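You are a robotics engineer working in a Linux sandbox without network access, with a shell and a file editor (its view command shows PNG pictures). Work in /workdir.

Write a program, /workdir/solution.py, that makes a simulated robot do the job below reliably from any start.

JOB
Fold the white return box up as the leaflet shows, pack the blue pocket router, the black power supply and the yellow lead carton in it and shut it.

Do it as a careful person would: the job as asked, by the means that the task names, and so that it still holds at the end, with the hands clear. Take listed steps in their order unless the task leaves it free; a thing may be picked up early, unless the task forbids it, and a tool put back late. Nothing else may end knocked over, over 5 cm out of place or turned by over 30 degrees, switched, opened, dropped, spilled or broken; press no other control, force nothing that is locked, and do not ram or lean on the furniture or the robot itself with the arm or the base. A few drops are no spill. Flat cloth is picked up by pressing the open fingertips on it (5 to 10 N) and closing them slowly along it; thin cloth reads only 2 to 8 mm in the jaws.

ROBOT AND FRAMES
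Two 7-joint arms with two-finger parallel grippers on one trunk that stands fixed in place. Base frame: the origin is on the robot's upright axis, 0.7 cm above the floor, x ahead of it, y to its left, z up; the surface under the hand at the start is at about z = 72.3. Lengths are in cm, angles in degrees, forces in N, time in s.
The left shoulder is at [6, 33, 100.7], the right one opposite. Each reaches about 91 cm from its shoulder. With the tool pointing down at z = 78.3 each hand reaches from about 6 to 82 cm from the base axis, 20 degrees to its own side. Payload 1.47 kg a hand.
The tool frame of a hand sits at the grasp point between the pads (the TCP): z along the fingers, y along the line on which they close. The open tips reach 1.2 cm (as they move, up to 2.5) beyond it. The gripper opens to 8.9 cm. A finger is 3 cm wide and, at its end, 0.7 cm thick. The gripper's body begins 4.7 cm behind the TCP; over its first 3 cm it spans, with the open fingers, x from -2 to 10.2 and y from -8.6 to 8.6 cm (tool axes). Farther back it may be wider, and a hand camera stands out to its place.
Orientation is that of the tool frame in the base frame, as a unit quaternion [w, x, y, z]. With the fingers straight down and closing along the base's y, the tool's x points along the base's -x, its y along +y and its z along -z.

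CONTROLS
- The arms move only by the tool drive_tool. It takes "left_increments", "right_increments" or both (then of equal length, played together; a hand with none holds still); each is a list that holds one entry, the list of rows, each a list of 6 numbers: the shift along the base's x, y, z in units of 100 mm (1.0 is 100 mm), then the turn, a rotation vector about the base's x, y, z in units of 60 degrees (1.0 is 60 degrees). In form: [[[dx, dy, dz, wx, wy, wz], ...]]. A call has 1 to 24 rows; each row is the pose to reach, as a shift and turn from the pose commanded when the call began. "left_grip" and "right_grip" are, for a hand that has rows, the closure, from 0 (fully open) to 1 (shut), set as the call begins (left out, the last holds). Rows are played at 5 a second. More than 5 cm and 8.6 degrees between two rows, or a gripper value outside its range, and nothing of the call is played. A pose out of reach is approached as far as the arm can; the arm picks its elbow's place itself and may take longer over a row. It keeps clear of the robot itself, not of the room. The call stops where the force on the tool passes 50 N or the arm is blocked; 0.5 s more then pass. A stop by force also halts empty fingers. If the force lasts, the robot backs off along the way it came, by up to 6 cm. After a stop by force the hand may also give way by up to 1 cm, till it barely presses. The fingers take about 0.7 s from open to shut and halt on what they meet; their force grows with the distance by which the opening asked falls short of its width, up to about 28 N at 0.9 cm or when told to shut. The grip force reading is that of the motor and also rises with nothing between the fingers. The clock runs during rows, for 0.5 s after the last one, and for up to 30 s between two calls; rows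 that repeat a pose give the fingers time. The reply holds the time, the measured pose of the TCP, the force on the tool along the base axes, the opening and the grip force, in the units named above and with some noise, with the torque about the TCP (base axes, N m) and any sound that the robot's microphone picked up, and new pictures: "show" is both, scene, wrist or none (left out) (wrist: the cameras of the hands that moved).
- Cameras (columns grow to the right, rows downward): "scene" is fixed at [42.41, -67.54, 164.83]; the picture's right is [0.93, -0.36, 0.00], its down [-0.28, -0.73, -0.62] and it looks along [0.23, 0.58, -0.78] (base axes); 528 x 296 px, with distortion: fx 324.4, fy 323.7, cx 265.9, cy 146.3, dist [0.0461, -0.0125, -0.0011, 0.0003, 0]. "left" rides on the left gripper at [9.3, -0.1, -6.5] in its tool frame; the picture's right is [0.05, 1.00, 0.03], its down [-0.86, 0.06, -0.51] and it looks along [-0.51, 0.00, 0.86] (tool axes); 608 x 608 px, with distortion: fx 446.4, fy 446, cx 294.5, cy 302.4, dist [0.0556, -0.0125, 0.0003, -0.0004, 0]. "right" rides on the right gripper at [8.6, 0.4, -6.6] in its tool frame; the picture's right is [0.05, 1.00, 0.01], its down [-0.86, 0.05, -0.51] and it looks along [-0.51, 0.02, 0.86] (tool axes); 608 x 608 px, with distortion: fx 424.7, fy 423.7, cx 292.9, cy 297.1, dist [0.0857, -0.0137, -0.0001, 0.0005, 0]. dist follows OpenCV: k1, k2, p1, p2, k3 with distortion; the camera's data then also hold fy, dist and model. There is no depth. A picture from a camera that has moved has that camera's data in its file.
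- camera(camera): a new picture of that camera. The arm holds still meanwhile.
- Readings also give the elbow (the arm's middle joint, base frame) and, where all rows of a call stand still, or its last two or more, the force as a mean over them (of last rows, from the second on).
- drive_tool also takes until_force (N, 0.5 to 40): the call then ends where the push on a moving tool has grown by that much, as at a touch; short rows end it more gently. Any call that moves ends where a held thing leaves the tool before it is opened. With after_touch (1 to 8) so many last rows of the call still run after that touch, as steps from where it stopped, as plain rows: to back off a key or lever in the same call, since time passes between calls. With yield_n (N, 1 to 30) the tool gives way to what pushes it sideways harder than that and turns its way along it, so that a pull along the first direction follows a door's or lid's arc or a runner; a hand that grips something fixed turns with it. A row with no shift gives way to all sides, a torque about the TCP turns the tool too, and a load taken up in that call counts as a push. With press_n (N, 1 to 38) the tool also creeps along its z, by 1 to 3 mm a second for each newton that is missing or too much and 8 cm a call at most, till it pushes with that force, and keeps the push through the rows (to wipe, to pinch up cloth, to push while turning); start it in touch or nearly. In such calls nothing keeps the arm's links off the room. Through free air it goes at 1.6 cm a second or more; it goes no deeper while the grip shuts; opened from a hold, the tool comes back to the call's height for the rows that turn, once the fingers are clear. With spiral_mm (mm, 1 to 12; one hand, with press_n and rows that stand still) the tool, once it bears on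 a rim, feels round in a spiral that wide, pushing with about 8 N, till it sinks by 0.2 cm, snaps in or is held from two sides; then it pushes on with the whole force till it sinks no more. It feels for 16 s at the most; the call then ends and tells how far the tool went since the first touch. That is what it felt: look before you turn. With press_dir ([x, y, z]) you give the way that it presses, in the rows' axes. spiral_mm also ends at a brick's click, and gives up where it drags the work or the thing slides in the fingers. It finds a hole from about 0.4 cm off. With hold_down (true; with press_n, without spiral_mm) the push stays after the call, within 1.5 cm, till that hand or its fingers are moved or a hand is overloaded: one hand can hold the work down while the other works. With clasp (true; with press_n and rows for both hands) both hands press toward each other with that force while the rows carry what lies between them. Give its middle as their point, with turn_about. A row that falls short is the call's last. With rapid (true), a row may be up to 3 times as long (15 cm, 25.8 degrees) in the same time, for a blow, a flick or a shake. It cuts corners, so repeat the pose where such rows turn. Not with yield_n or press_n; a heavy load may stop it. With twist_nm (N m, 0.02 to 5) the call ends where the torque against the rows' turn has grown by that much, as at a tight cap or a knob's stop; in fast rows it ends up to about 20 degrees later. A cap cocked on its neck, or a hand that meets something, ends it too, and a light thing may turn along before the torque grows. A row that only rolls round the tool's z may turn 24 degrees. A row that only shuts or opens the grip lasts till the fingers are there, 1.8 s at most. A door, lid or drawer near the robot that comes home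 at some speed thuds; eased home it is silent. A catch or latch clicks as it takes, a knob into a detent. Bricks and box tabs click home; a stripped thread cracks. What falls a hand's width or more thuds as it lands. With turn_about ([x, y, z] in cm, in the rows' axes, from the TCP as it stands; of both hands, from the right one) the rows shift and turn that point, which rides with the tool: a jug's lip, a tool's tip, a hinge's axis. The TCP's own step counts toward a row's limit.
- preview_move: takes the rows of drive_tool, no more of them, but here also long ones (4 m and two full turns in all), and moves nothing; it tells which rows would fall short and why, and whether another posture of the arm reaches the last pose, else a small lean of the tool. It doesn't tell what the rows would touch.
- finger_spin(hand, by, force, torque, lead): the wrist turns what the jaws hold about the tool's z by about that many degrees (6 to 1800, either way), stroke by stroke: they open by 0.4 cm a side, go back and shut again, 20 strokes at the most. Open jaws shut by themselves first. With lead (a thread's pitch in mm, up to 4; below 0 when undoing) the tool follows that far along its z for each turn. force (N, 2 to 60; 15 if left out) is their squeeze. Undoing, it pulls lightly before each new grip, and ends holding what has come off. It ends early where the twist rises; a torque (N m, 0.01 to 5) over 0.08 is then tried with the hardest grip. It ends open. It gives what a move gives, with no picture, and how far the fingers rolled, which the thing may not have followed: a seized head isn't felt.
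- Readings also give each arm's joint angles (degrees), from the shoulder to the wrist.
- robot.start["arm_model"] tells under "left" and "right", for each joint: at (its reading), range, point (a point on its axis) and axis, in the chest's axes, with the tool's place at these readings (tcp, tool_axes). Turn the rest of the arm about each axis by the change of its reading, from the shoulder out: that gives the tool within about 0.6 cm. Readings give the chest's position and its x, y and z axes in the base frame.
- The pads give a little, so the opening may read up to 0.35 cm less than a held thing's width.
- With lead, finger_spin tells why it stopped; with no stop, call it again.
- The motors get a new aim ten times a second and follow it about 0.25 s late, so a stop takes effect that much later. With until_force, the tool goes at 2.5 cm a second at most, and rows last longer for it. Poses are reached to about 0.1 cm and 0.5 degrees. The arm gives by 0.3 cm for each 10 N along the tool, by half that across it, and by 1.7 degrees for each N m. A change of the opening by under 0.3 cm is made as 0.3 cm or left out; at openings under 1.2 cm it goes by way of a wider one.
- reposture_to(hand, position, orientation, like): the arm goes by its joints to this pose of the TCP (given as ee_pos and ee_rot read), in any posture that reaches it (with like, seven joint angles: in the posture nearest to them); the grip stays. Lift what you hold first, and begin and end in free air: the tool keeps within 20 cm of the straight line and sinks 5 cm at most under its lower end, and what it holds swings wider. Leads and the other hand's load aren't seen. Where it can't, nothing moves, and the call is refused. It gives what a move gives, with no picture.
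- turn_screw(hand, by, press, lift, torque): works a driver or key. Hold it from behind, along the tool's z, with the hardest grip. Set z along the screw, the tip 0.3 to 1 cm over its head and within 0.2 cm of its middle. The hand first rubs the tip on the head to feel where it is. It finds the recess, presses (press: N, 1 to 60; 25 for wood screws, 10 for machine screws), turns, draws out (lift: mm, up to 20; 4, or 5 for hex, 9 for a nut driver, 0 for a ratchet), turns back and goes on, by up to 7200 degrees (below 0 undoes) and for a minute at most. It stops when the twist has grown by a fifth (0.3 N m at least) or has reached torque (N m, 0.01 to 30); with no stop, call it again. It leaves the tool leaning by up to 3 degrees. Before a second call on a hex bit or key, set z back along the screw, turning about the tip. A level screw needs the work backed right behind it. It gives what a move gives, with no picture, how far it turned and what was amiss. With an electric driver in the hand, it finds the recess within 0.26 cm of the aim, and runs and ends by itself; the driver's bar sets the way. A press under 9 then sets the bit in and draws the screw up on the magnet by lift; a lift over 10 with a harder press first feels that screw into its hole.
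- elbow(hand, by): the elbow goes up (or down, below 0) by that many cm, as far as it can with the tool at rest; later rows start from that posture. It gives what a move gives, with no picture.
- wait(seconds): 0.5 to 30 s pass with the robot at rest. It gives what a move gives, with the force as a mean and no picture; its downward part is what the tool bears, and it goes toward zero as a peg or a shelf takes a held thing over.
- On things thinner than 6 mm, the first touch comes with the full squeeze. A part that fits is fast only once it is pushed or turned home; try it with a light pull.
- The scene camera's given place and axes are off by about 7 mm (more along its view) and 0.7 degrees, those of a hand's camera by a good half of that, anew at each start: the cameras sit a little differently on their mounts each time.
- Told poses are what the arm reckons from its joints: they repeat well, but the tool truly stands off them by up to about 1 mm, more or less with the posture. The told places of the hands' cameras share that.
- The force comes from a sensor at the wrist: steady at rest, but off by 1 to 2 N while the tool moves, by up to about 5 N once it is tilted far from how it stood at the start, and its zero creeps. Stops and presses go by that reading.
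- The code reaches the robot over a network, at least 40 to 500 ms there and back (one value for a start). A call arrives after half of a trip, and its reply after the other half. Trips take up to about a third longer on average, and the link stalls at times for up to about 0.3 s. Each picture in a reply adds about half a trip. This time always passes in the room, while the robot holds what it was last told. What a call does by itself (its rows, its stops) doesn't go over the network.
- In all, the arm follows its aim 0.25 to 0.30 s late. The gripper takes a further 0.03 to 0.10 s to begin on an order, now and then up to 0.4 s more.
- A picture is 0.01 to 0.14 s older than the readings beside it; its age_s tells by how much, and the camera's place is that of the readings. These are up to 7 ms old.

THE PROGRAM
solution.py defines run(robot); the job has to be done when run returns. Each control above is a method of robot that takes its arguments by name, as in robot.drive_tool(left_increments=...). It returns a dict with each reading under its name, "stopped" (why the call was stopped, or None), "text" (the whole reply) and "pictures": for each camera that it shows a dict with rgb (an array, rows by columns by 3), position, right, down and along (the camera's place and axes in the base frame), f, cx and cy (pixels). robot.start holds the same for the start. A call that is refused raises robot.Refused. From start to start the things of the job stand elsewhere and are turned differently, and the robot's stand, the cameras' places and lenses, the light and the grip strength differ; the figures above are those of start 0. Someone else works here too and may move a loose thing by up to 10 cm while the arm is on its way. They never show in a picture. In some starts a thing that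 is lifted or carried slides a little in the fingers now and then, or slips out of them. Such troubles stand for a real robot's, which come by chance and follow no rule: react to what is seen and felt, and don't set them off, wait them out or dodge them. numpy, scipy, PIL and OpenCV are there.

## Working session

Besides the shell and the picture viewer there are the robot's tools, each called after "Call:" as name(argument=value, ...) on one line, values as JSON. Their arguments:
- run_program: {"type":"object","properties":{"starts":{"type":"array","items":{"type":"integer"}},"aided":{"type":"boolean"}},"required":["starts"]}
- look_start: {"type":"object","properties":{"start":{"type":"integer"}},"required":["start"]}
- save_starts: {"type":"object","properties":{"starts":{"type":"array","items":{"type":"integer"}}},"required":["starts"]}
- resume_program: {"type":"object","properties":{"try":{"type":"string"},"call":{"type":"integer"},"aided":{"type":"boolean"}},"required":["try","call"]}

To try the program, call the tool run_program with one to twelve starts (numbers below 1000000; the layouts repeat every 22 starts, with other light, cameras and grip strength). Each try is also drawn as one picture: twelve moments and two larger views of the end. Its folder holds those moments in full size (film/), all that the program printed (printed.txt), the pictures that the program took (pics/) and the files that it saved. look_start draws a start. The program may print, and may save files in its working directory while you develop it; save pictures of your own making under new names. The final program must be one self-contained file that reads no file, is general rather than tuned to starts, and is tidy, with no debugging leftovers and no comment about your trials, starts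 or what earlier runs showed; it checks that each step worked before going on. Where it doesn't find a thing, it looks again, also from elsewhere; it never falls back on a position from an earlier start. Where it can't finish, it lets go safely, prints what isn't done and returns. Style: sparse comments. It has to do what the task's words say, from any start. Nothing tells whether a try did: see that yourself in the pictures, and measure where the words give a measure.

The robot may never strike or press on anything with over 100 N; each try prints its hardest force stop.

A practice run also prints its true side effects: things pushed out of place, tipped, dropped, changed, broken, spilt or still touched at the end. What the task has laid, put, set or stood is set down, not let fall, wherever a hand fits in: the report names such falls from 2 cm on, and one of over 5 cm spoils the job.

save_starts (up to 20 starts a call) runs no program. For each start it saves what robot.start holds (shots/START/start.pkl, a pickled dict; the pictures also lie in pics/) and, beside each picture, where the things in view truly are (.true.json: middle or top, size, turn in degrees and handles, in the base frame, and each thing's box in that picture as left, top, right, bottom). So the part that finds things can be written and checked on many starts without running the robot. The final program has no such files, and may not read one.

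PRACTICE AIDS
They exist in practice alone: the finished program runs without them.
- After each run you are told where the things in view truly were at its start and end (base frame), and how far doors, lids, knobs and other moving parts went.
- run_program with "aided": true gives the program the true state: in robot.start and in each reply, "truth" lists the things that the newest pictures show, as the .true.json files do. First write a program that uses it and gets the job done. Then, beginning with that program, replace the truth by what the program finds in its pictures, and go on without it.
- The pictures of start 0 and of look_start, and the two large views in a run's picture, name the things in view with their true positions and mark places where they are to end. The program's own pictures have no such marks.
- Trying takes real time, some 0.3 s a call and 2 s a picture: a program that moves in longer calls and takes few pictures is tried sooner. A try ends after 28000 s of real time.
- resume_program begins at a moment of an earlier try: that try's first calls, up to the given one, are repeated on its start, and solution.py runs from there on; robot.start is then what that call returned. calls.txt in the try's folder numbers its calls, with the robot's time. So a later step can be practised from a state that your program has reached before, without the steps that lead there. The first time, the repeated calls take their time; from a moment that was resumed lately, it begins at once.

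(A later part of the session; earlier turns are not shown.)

View /workdir/v/a.png

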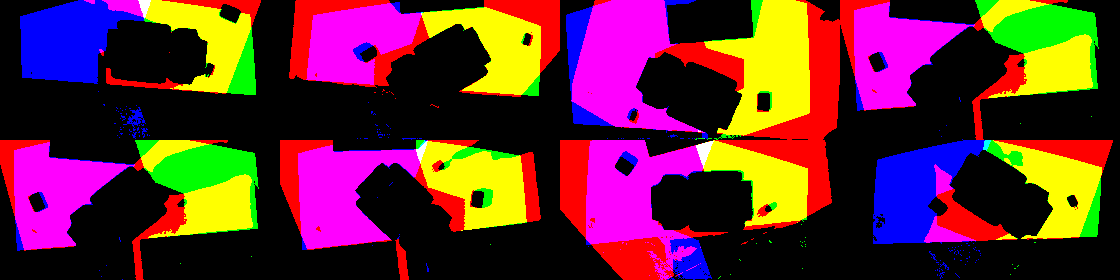

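```bash
cd /workdir && ls && cat core.py
```

```text
L
S
am.py
core.py
dev.py
exp.py
exp_z.py
fitk.py
lib0.py
lib1.py
pics
runs
shots
solution.py
start0
truth.py
tv.py
v
vis0.py
vision.py
"""Folds the return box, packs the three things into it and shuts the lid."""
import cv2
import numpy as np
from scipy.spatial.transform import Rotation

X, Y, Z = np.eye(3)
SIDE = {'left': 1, 'right': -1}
TIP = 2.43
END = np.array([0, 0, TIP])
JOINT_STIFFNESS = np.array([1570, 1200, 732, 740, 639, 788, 1e4]) * 100


class Failed(Exception):
    """A step did not work."""


def vec(*a):
    return np.array(a, float)


def norm(a):
    return float(np.linalg.norm(a))


def cs(deg):
    return np.cos(np.radians(deg)), np.sin(np.radians(deg))


def wrap(deg, period=360):
    return (deg + period / 2) % period - period / 2


def heading(d):
    return float(np.degrees(np.arctan2(d[1], d[0])))


def from_rotvec(w):
    return cv2.Rodrigues(np.array(w, float))[0]


def to_rotvec(R):
    return Rotation.from_matrix(R).as_rotvec()


def rot(axis, deg):
    return from_rotvec(np.radians(deg) * np.asarray(axis))


def down(camera, toward=0, lean=0):
    """Fingers down, the camera at one azimuth and the hand leaning toward another."""
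    return rot(rot(Z, toward) @ Y, lean) @ rot(Z, camera) @ np.diag([1., -1, -1])


def split_turn(R):
    """The camera's azimuth and the lean, as a rotation vector."""
    camera = heading((R[0, 0] - R[1, 1], R[1, 0] + R[0, 1]))
    return camera, to_rotvec(R @ down(camera).T)


class Arm:
    def __init__(self, model, chest):
        self.at = np.array(model['at'])
        self.points = np.array(model['point']) + chest
        self.axes = np.array(model['axis'])
        self.tcp = np.array(model['tcp']) + chest
        self.shoulder = self.points[0]

    def chain(self, angles):
        R, t, points, axes = np.eye(3), np.zeros(3), [], []
        for p, a, turn in zip(self.points, self.axes, angles - self.at):
            p, a = R @ p + t, R @ a
            points.append(p)
            axes.append(a)
            Q = rot(a, turn)
            R, t = Q @ R, Q @ (t - p) + p
        return R @ self.tcp + t, np.array(points), np.array(axes)

    def roll(self, pose):
        """The arm's bearing, and the camera's azimuth within the wrist's range about it."""
        bearing = heading(pose[0] - self.shoulder)
        return bearing, bearing + wrap(split_turn(pose[1])[0] - bearing)

    def spare_reach(self, pose):
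        p, z = pose[0] - self.shoulder, pose[1][:, 2]
        out = p - z * (p @ z)
        return 64.9 - norm(p - 24.7 * z - 7.6 * out / norm(out))


class Hands:
    """Both arms, in the base frame. A pose is the TCP's position and its rotation matrix."""

    def __init__(self, robot):
        self.robot = robot
        self.last = robot.start
        chest = np.array(self.last['chest position'])
        self.arm = {h: Arm(self.last['arm_model'][h], chest) for h in SIDE}
        self.aim = {h: self.pose(h) for h in SIDE}
        self.zero = {h: np.zeros(3) for h in SIDE}
        self.heard = ''

    def pose(self, h):
        w, x, y, z = self.last[h + '_ee_rot']
        return vec(*self.last[h + '_ee_pos']), Rotation.from_quat([x, y, z, w]).as_matrix()

    def force(self, h):
        return vec(*self.last.get(h + '_mean force', self.last[h + '_contact_force'])) - self.zero[h]

    def tare(self, h):
        self.zero[h] = self.zero[h] + self.force(h)

    def opening(self, h):
        return self.last[h + '_gripper_width']

    def pressing(self, h, pose, force):
        """The aim at which the springy arm stands at this pose and exerts this force."""
        tcp, points, axes = self.arm[h].chain(np.array(self.last[h + '_joint angles']))
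        z = pose[1][:, 2]
        give = np.cross(axes, tcp + TIP * z - points) @ force / JOINT_STIFFNESS
        shift = np.cross(axes, tcp - points).T @ give + .021 * force + .011 * z * (z @ force)
        return pose[0] + shift, from_rotvec(axes.T @ give) @ pose[1]

    def between(self, h, a, b, n):
        az0, az1 = self.arm[h].roll(a)[1], self.arm[h].roll(b)[1]
        lean0, lean1 = split_turn(a[1])[1], split_turn(b[1])[1]
        return [(a[0] + t * (b[0] - a[0]), from_rotvec(lean0 + t * (lean1 - lean0)) @ down(az0 + t * (az1 - az0)))
                for t in np.arange(1, n + 1) / n]

    def rows_needed(self, h, a, b, step):
        turn = abs(self.arm[h].roll(a)[1] - self.arm[h].roll(b)[1])
        turn += np.degrees(norm(split_turn(a[1])[1] - split_turn(b[1])[1]))
        return int(np.ceil(max(norm(b[0] - a[0]) / step, turn / 8, 1)))

    def move(self, goals, step=4., rest=0, grip=None, **options):
        """Drives each hand through its poses. Tells whether an asked-for touch ended the move."""
        paths = {h: [self.aim[h]] for h in goals}
        for poses in zip(*goals.values()):
            n = max(self.rows_needed(h, paths[h][-1], pose, step) for h, pose in zip(goals, poses))
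            for h, pose in zip(goals, poses):
                paths[h] += self.between(h, paths[h][-1], pose, n)
        paths = {h: path[1:] + path[-1:] * rest for h, path in paths.items()}
        total = len(next(iter(paths.values())))
        for rows in np.array_split(np.arange(total), -(-total // 24)):
            call = dict(options)
            for h, path in paths.items():
                p, R = self.aim[h]
                call[h + '_increments'] = [[np.r_[(path[i][0] - p) / 10, np.degrees(to_rotvec(path[i][1] @ R.T)) / 60].tolist()
                                            for i in rows]]
                if grip is not None:
                    call[h + '_grip'] = float(np.clip(grip, 0, 1))
            self.note(self.robot.drive_tool(**call))
            self.aim.update({h: path[rows[-1]] for h, path in paths.items()})
            trouble = self.last['stopped'] or ('out of reach' in self.last['text'] and 'a pose was out of reach')
            if trouble:
                self.aim = {h: self.pose(h) for h in SIDE}
                if 'until_force' in options and self.last['stopped']:
                    return True
                raise Failed(trouble)
        return False

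    def note(self, reply):
        self.last = reply
        self.heard += str(reply.get('heard') or '')

    def wait(self, seconds):
        self.note(self.robot.wait(seconds=seconds))

    def elbow_up(self, h, pose):
        """Goes to a pose in free air in the plain posture with the elbow up."""
        bearing, camera = self.arm[h].roll(pose)
        sign = np.sign(self.arm[h].axes[0][2])
        like = vec(sign * bearing, 10, 0, 90, 0, 80, sign * (bearing - camera))
        x, y, z, w = Rotation.from_matrix(pose[1]).as_quat().tolist()
        try:
            self.note(self.robot.reposture_to(hand=h, position=pose[0].tolist(), orientation=[w, x, y, z], like=like.tolist()))
            self.aim[h] = self.pose(h)
        except self.robot.Refused:
            self.move({h: [pose]})

    def picture(self, camera):
        return self.robot.camera(camera=camera)['pictures'][camera]
```

```bash
cd /workdir && cat vision.py
```

```text
def mirrored(half):
    return half + [(-u, v) for u, v in reversed(half)]


def box_panels():
    """The flat blank as name: (parent, point on the crease, way out from it, outline)."""
    panels = {
        'base': (None, (0, 8.15), (0, -1), mirrored([(10.15, -8.15), (10.15, 8.15)])),
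        'front': ('base', (0, -8.15), (0, -1), mirrored([(10.3, -12.85), (10.3, -8.15)])),
        'top': ('front', (0, -12.85), (0, -1), mirrored([(9.85, -13.55), (9.85, -12.85)])),
        'inner': ('top', (0, -13.55), (0, -1), mirrored([(9.85, -18.05), (9.85, -13.55)])),
        'back': ('base', (0, 8.15), (0, 1), mirrored([(10.15, 8.15), (10.15, 12.85)])),
        'lid': ('back', (0, 12.85), (0, 1), mirrored([(9.7, 12.85), (9.7, 28.15)])),
        'flap': ('lid', (0, 28.15), (0, 1), mirrored([(9.15, 28.15), (8., 32.)]))}
    for s in (1, -1):
        for name, parent, crease, out, outline in (
                ('side', 'base', (10.15, 0), (1, 0), [(10.15, -7.7), (14.85, -7.7), (14.85, 7.85), (10.15, 7.85)]),
                ('front ear', ('side', s), (0, -7.7), (0, -1),
                 [(10.45, -13.87), (13.6, -13.87), (14.66, -11.9), (14.66, -7.7), (10.45, -7.7)]),
                ('back ear', ('side', s), (0, 7.85), (0, 1),
                 [(10.45, 7.85), (14.66, 7.85), (14.66, 11.3), (13.6, 13.2), (10.45, 13.2)]),
                ('wing', 'lid', (9.7, 0), (1, 0),
                 [(9.7, 13.4), (10.45, 13.5), (11.3, 14.1), (12.05, 14.9), (12.85, 16.2), (13.6, 17.7), (13.6, 26.), (9.7, 27.5)]),
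                ('tab', 'inner', (0, -18.05), (0, -1), [(4.2, -18.35), (7., -18.35), (7.3, -18.05), (3.9, -18.05)])):
            panels[name, s] = parent, (s * crease[0], crease[1]), (s * out[0], out[1]), [(s * u, v) for u, v in outline[::s]]
    return {name: (parent, vec(*crease, .15), vec(*out, 0), np.array([(u, v, .15) for u, v in outline]))
            for name, (parent, crease, out, outline) in panels.items()}


PANELS = box_panels()


def edge_points(outline, spacing=.5):
    """Points along a flat outline, with the outward direction at each."""
    points, outward = [], []
    for a, b in zip(outline, np.roll(outline, -1, 0)):
        n = int(norm(b - a) / spacing)
        for t in (np.arange(n) + .5) / max(n, 1):
            points.append(a + t * (b - a))
            outward.append(np.cross(b - a, Z) / norm(b - a))
    return np.array(points), np.array(outward)


def within(outline, points, margin=0.):
    """Which points lie in a convex, anticlockwise outline."""
    d = (np.roll(outline, -1, 0) - outline)[:, :2]
    n = d[:, ::-1] * [1, -1] / np.linalg.norm(d, axis=1)[:, None]
    return (points[..., :2] @ n.T - (outline[:, :2] * n).sum(1) < margin).all(-1)


EDGES = [edge_points(panel[3]) for panel in PANELS.values()]
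EDGE_PANEL = np.concatenate([np.full(len(e[0]), i) for i, e in enumerate(EDGES)])
EDGE_POINT, EDGE_OUT = (np.concatenate(part) for part in zip(*EDGES))


class Box(dict):
    """Place (x, y, z, yaw) and crease angles. Its frame has u away from the robot and v toward the lid."""

    def __missing__(self, key):
        return 0.

    def changed(self, values):
        return Box({**self, **values})

    def frame(self):
        c, s = cs(self['yaw'])
        m = np.sign(s) or 1
        return vec(self['x'], self['y'], self['z']), np.array([[m * s, c, 0], [-m * c, s, 0], [0, 0, 1]])

    def to_base(self, p):
        origin, axes = self.frame()
        return origin + np.asarray(p, float) @ axes.T

    def from_base(self, p):
        origin, axes = self.frame()
        return (p - origin) @ axes

    def placements(self):
        placed = {None: self.frame()}
        for name, (parent, crease, out, _) in PANELS.items():
            t, R = placed[parent]
            if self[name]:
                Q = rot((out[1], -out[0], 0), self[name])
                t, R = t + R @ (crease - Q @ crease), R @ Q
            placed[name] = t, R
        return tuple(np.array(part) for part in zip(*[placed[name] for name in PANELS]))

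    def first_hit(self, eye, points):
        """Where each ray from the eye first meets the card, as a share of the way to its point."""
        first = np.full(len(points), np.inf)
        for t, R, panel in zip(*self.placements(), PANELS.values()):
            e, d = (eye - t) @ R, (points - eye) @ R
            share = (.15 + .15 * np.sign(e[2] - .15) - e[2]) / np.where(abs(d[:, 2]) < 1e-9, 1e-9, d[:, 2])
            hit = (share > 0) & within(panel[3], e + share[:, None] * d, .02)
            first = np.minimum(first, np.where(hit, share, np.inf))
        return first


class View:
    """One picture. Its mount holds the correction of that camera's place and turn, shared by all its views."""

    def __init__(self, name, picture, mount, pose=None, opening=0.):
        self.name, self.data, self.mount = name, picture, mount
        self.axes = np.array([picture['right'], picture['down'], picture['along']]).T
        self.rgb = cv2.GaussianBlur(picture['rgb'].astype('f4'), (0, 0), .8) + 4
        self.light = self.rgb @ np.float32([.1, .2, .7])
        self.clear = np.zeros(self.light.shape, 'f4')
        self.clear[3:-3, 3:-3] = 1
        if pose is not None:
            self.hide_fingers(pose, opening / 2)

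    def hide_fingers(self, pose, gap):
        slabs = [(2.7, gap - .3, gap + 1.6, 1.9), (-1.2, gap - .3, gap + 2., 2.),
                 (-2.4, gap - 2, gap + 4.5, 2.4), (-4.7, -.1, gap + 7, 2.6)]
        for s in (1, -1):
            for pair in zip(slabs, slabs[1:]):
                corners = [(x, s * y, z) for z, y0, y1, half in pair for y in (y0, y1) for x in (half, -half)]
                pixels = self.project(pose[0] + np.array(corners) @ pose[1].T)
                cv2.fillConvexPoly(self.clear, cv2.convexHull(np.int32(pixels)), 0)

    def eye(self):
        return self.data['position'] + self.axes @ self.mount[:3]

    def turned_axes(self):
        return self.axes @ from_rotvec(np.radians(self.mount[3:]))

    def project(self, points):
        c = self.data
        d = (points - self.eye()) @ self.turned_axes()
        x, y = (d[..., i] / np.maximum(d[..., 2], .1) for i in (0, 1))
        r2 = np.minimum(x * x + y * y, 2)
        k1, k2, p1, p2, k3 = c.get('dist', np.zeros(5))
        g = 1 + r2 * (k1 + r2 * (k2 + r2 * k3))
        return np.stack([c['f'] * (x * g + 2 * p1 * x * y + p2 * (r2 + 2 * x * x)) + c['cx'],
                         c.get('fy', c['f']) * (y * g + p1 * (r2 + 2 * y * y) + 2 * p2 * x * y) + c['cy']], -1)

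    def sample(self, image, pixels):
        pixels = np.clip(pixels, -9, 9999).astype('f4')
        return cv2.remap(image, pixels[..., 0], pixels[..., 1], cv2.INTER_LINEAR, borderMode=cv2.BORDER_REPLICATE)

    def plan(self, points):
        """The colours on a grid of points, and where they can be seen."""
        pixels = self.project(points)
        return self.sample(self.rgb, pixels), self.sample(self.clear, pixels) > .99

    def find_edges(self, image, pixels, normals, reach):
        """Where the image falls most steeply along each normal, and by what share of its level."""
        steps = np.arange(-int(reach.max()) - 2, int(reach.max()) + 3)
        lines = pixels[:, None] + steps[:, None] * normals[:, None]
        profile = self.sample(image, lines)
        fall = profile[:, :-2] - profile[:, 2:]
        off = abs(steps[1:-1]) / reach[:, None]
        clear = ((self.sample(self.clear, lines)[:, 1:-1] > .99) | (off > 1)).all(1)
        rows, best = np.arange(len(fall)), np.clip(np.argmax(fall * (1 - .5 * off ** 2) * (off <= 1), 1), 1, fall.shape[1] - 2)
        a, b, c = (fall[rows, best + k] for k in (-1, 0, 1))
        shift = steps[1:-1][best] + np.clip(.5 * (c - a) / np.maximum(2 * b - a - c, 1e-6), -1, 1)
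        return pixels + shift[:, None] * normals, b / profile[rows, best] * ((b >= a) & (b >= c)), clear


def grid(xs, ys, z):
    return np.stack(np.broadcast_arrays(xs[:, None], ys[None], z), -1)


def slopes(views, points, feature, scale):
    """The mean over the views of a feature's gradient on the table, with strong and faint edges made alike."""
    total, count = 0, 0
    for view in views:
        rgb, seen = view.plan(points)
        seen = cv2.erode(np.uint8(seen), np.ones((5, 5)))[..., None]
        g = np.stack(np.gradient(cv2.GaussianBlur(feature(np.log(rgb)), (0, 0), .8)), -1)
        size = np.linalg.norm(g, axis=-1, keepdims=True)
        total, count = total + seen * g * size / (size ** 2 + scale ** 2), count + seen
    return np.float32(total / np.maximum(count, 1))


def search_blank(views, z):
    """The flat blank's rough place: where its outline best meets edges from light to dark."""
    xs, ys = np.arange(0, 112, .5), np.arange(-80, 80, .5)
    field = cv2.GaussianBlur(slopes(views, grid(xs, ys, z + .3), lambda c: c[..., 2], .06), (0, 0), 2)[::2, ::2]
    outer = ~np.any([within(panel[3], EDGE_POINT + 1.2 * EDGE_OUT, .3) for panel in PANELS.values()], 0)
    points, outward = EDGE_POINT[outer][::2] - 7 * Y, EDGE_OUT[outer][::2]
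    best = -np.inf, None
    for yaw in np.arange(-178.5, 180, 3):
        R = rot(Z, yaw - 90)
        score = -sum(field[30 + i:82 + i, 30 + j:130 + j] @ n[:2]
                     for (i, j, _), n in zip(np.int32(np.round(points @ R.T)), np.float32(outward @ R.T)))
        i, j = np.unravel_index(score.argmax(), score.shape)
        if score[i, j] > best[0]:
            x, y, _ = vec(30 + i, j - 50, 0) - 7 * R @ Y
            best = score[i, j], Box(x=x, y=y, z=z, yaw=yaw)
    return best[1]


def match_outline(box, view, reach):
    """Pairs the box's outline against its background with edges in the picture."""
    t, R = (part[EDGE_PANEL] for part in box.placements())
    eye = view.eye()
    facing = np.einsum('ni,ni->n', eye - t, R[:, :, 2]) - .15
    local = EDGE_POINT + .15 * np.sign(facing)[:, None] * Z
    points, out = t + np.einsum('nij,nj->ni', R, local), np.einsum('nij,nj->ni', R, EDGE_OUT)
    distance = np.linalg.norm(points - eye, axis=1)
    along = np.cross(R[:, :, 2], out)
    across = np.cross(along, points - eye)
    across *= (np.sign(np.einsum('ni,ni->n', across, out)) / np.linalg.norm(across, axis=1))[:, None]
    use = (abs(facing) / distance > .1) & (box.first_hit(eye, points) > 1 - .4 / distance)
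    for beyond in (.3, .7):
        use &= np.isinf(box.first_hit(eye, points + beyond * across))
    pixels = view.project(points)
    use &= view.sample(view.clear, pixels[None])[0] > .99
    if not use.any():
        return None
    pixels, points = pixels[use], points[use]
    normals = (view.project(points + .1 * along[use]) - pixels)[:, ::-1] * [1, -1]
    sense = np.sign(((view.project(points + .1 * across[use]) - pixels) * normals).sum(1))
    normals *= (sense / np.linalg.norm(normals, axis=1))[:, None]
    found, strength, clear = view.find_edges(view.light, pixels, normals, np.maximum(3, reach * view.data['f'] / distance[use]))
    return dict(panel=EDGE_PANEL[use][clear], local=local[use][clear], found=found[clear], normals=normals[clear],
                weight=np.clip(strength[clear] / .06 - .5, 0, 1))


def misfit(box, view, match):
    t, R = (part[match['panel']] for part in box.placements())
    return ((view.project(t + np.einsum('nij,nj->ni', R, match['local'])) - match['found']) * match['normals']).sum(1)


def robust_step(residuals, x, weight, spread, scale):
    """One Gauss-Newton step that discounts outliers; spread tells how far each unknown may be from zero."""
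    r = residuals(x)
    J = np.array([(residuals(x + d) - r) / .01 for d in np.eye(len(x)) * .01]).T
    step = np.zeros(len(x))
    for _ in range(5):
        w = weight / (1 + ((r + J @ step) / scale) ** 2) ** 2 / (2 * scale) ** 2
        step = -np.linalg.solve(J.T @ (w[:, None] * J) + np.diag(spread ** -2.), J.T @ (w * r) + x / spread ** 2)
    return x + step


def fit_box(box, views, free, reaches=(1.5, 1., .6, .4, .25), calibrate=False):
    """Fits the free values (name: spread) to the views. Also gives the share of the outline that was found."""
    mounts = list({view.name: view.mount for view in views}.values()) if calibrate else []
    spread = np.array(list(free.values()) + [.4] * 6 * len(mounts))
    x = np.concatenate([np.zeros(len(free))] + mounts)

    def apply(x):
        for mount, values in zip(mounts, x[len(free):].reshape(-1, 6)):
            mount[:] = values
        return box.changed({name: box[name] + d for name, d in zip(free, x)})

    def residuals(x):
        now = apply(x)
        return np.concatenate([misfit(now, view, match) for view, match in matches])

    for reach in reaches:
        matches = [(view, match_outline(apply(x), view, reach)) for view in views]
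        matches = [(view, match) for view, match in matches if match]
        if sum(len(match['panel']) for _, match in matches) < 30:
            return box, 0.
        weight = np.concatenate([match['weight'] for _, match in matches])
        x = robust_step(residuals, x, weight, spread, max(1.5, 8 * reach))
    return apply(x), float(np.mean((abs(residuals(x)) < 2) * weight))


def find_table_edge(views, z):
    """The table's near edge, where the dull floor gives way to wood: a point on it and the way in."""
    xs, ys = np.arange(5, 75, .4), np.arange(-60, 60, .4)
    field = slopes(views, grid(xs, ys, z), lambda c: c[..., 0] - c[..., 2], .04)[..., 0]
    starts, slants = np.arange(18, 60, .2), np.arange(-.3, .3, .004)
    rows = np.clip(np.round((starts[:, None, None] + slants[:, None] * ys - xs[0]) / .4), 0, len(xs) - 1).astype(int)
    score = field[rows, np.arange(len(ys))].sum(-1)
    i, j = np.unravel_index(score.argmax(), score.shape)
    return vec(starts[i], 0, z), vec(1, -slants[j], 0) / np.hypot(1, slants[j])


class Thing:
    """A thing to pack: its rough size, how like it a colour is (as logs), and its place in the box."""

    def __init__(self, name, length, width, likeness, least, slot, across):
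        self.name, self.usual, self.likeness, self.least = name, vec(length, width), likeness, least
        self.slot, self.across = slot, across
        self.at, self.yaw, self.size = None, 0., self.usual

    def outline(self):
        corners = np.array([(a, b, 0) for a in (-.5, 0, .5) for b in (-.5, 0, .5)]) * (*self.size, 0)
        return self.at + corners @ rot(Z, self.yaw).T


def things_to_pack():
    return [Thing('blue pocket router', 8.2, 5.6, lambda c: c[..., 2] - c[..., 0], .25, (-4.5, .3), False),
            Thing('black power supply', 5.6, 4., lambda c: -c.max(-1) - .5 * abs(c[..., 2] - c[..., 0]), .45, (3.8, -2.5), True),
            Thing('yellow lead carton', 9., 4.5, lambda c: 1.3 * c[..., 1] - c[..., 2], .25, (3.8, 3.1), True)]


def spot_thing(view, white, thing, edge, around=None):
    """The best match for a thing in one view, as (merit, place, yaw, size), or None."""
    step, (corner, inward) = .2, edge
    z = corner[2] + 1.1
    middle, half = ((58, 0), (40, 72)) if around is None else (around, (20, 20))
    points = grid(*[np.arange(m - h, m + h, step) for m, h in zip(middle, half)], z)
    rgb, seen = view.plan(points)
    usable = seen & ((points - corner) @ inward > -1.5)
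    like = cv2.morphologyEx(np.float32(thing.likeness(np.log(rgb / white))), cv2.MORPH_CLOSE, np.ones((3, 3)))
    disc = cv2.getStructuringElement(cv2.MORPH_ELLIPSE, (7, 7))
    best = None
    for level in thing.least + np.arange(-.4, 1., .08):
        mask = cv2.morphologyEx(np.uint8((like > level) & usable), cv2.MORPH_OPEN, np.ones((3, 3)))
        for contour in cv2.findContours(mask, cv2.RETR_LIST, cv2.CHAIN_APPROX_SIMPLE)[0]:
            if not .6 < cv2.contourArea(contour) * step ** 2 / thing.usual.prod() < 2.3:
                continue
            blob = cv2.morphologyEx(cv2.drawContours(0 * mask, [contour], 0, 1, -1), cv2.MORPH_OPEN, disc)
            near = cv2.dilate(blob, disc)
            ring = (cv2.dilate(near, disc, iterations=2) > near) & usable
            if not blob.any() or not ring.any() or not seen[near > 0].all():
                continue
            inside, outside = np.median(like[blob > 0]), np.median(like[ring])
            centre, size, yaw = cv2.minAreaRect(np.float32(points[blob > 0][:, :2]))
            filled = blob.sum() * step ** 2 / np.prod(np.add(size, step))
            ray = (vec(*centre, z) - view.eye()) @ rot(Z, yaw)
            size = np.add(size, step / 2) - 1.8 * abs(ray[:2] / ray[2])
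            if size[0] < size[1]:
                size, yaw = size[::-1], yaw + 90
            error = abs(np.log(np.maximum(size, .1) / thing.usual)).max()
            if inside < thing.least or inside - outside < .18 or filled < .75 or error > .3:
                continue
            merit = filled - error + min(inside - outside, .8) - .5 * abs((level - outside) / (inside - outside) - .45)
            if best is None or merit > best[0]:
                best = merit, vec(*centre, corner[2]), yaw, size
    return best


def wood_seen(view, white, points, edge):
    """Where on a grid this view shows bare table."""
    rgb, seen = view.plan(points)
    warmth = np.log(rgb[..., 0] / white[0]) - np.log(rgb[..., 2] / white[2])
    depth = (points - edge[0]) @ edge[1]
    sample = seen & (depth > 2) & (depth < 30) & (warmth > .15)
    return seen & (warmth > .55 * np.median(warmth[sample])) if sample.any() else sample


def card_colour(view, box):
    rgb, seen = view.plan(box.to_base(grid(np.arange(-8, 8.), np.arange(-16, 30.), .3)))
    return rgb[seen]
```

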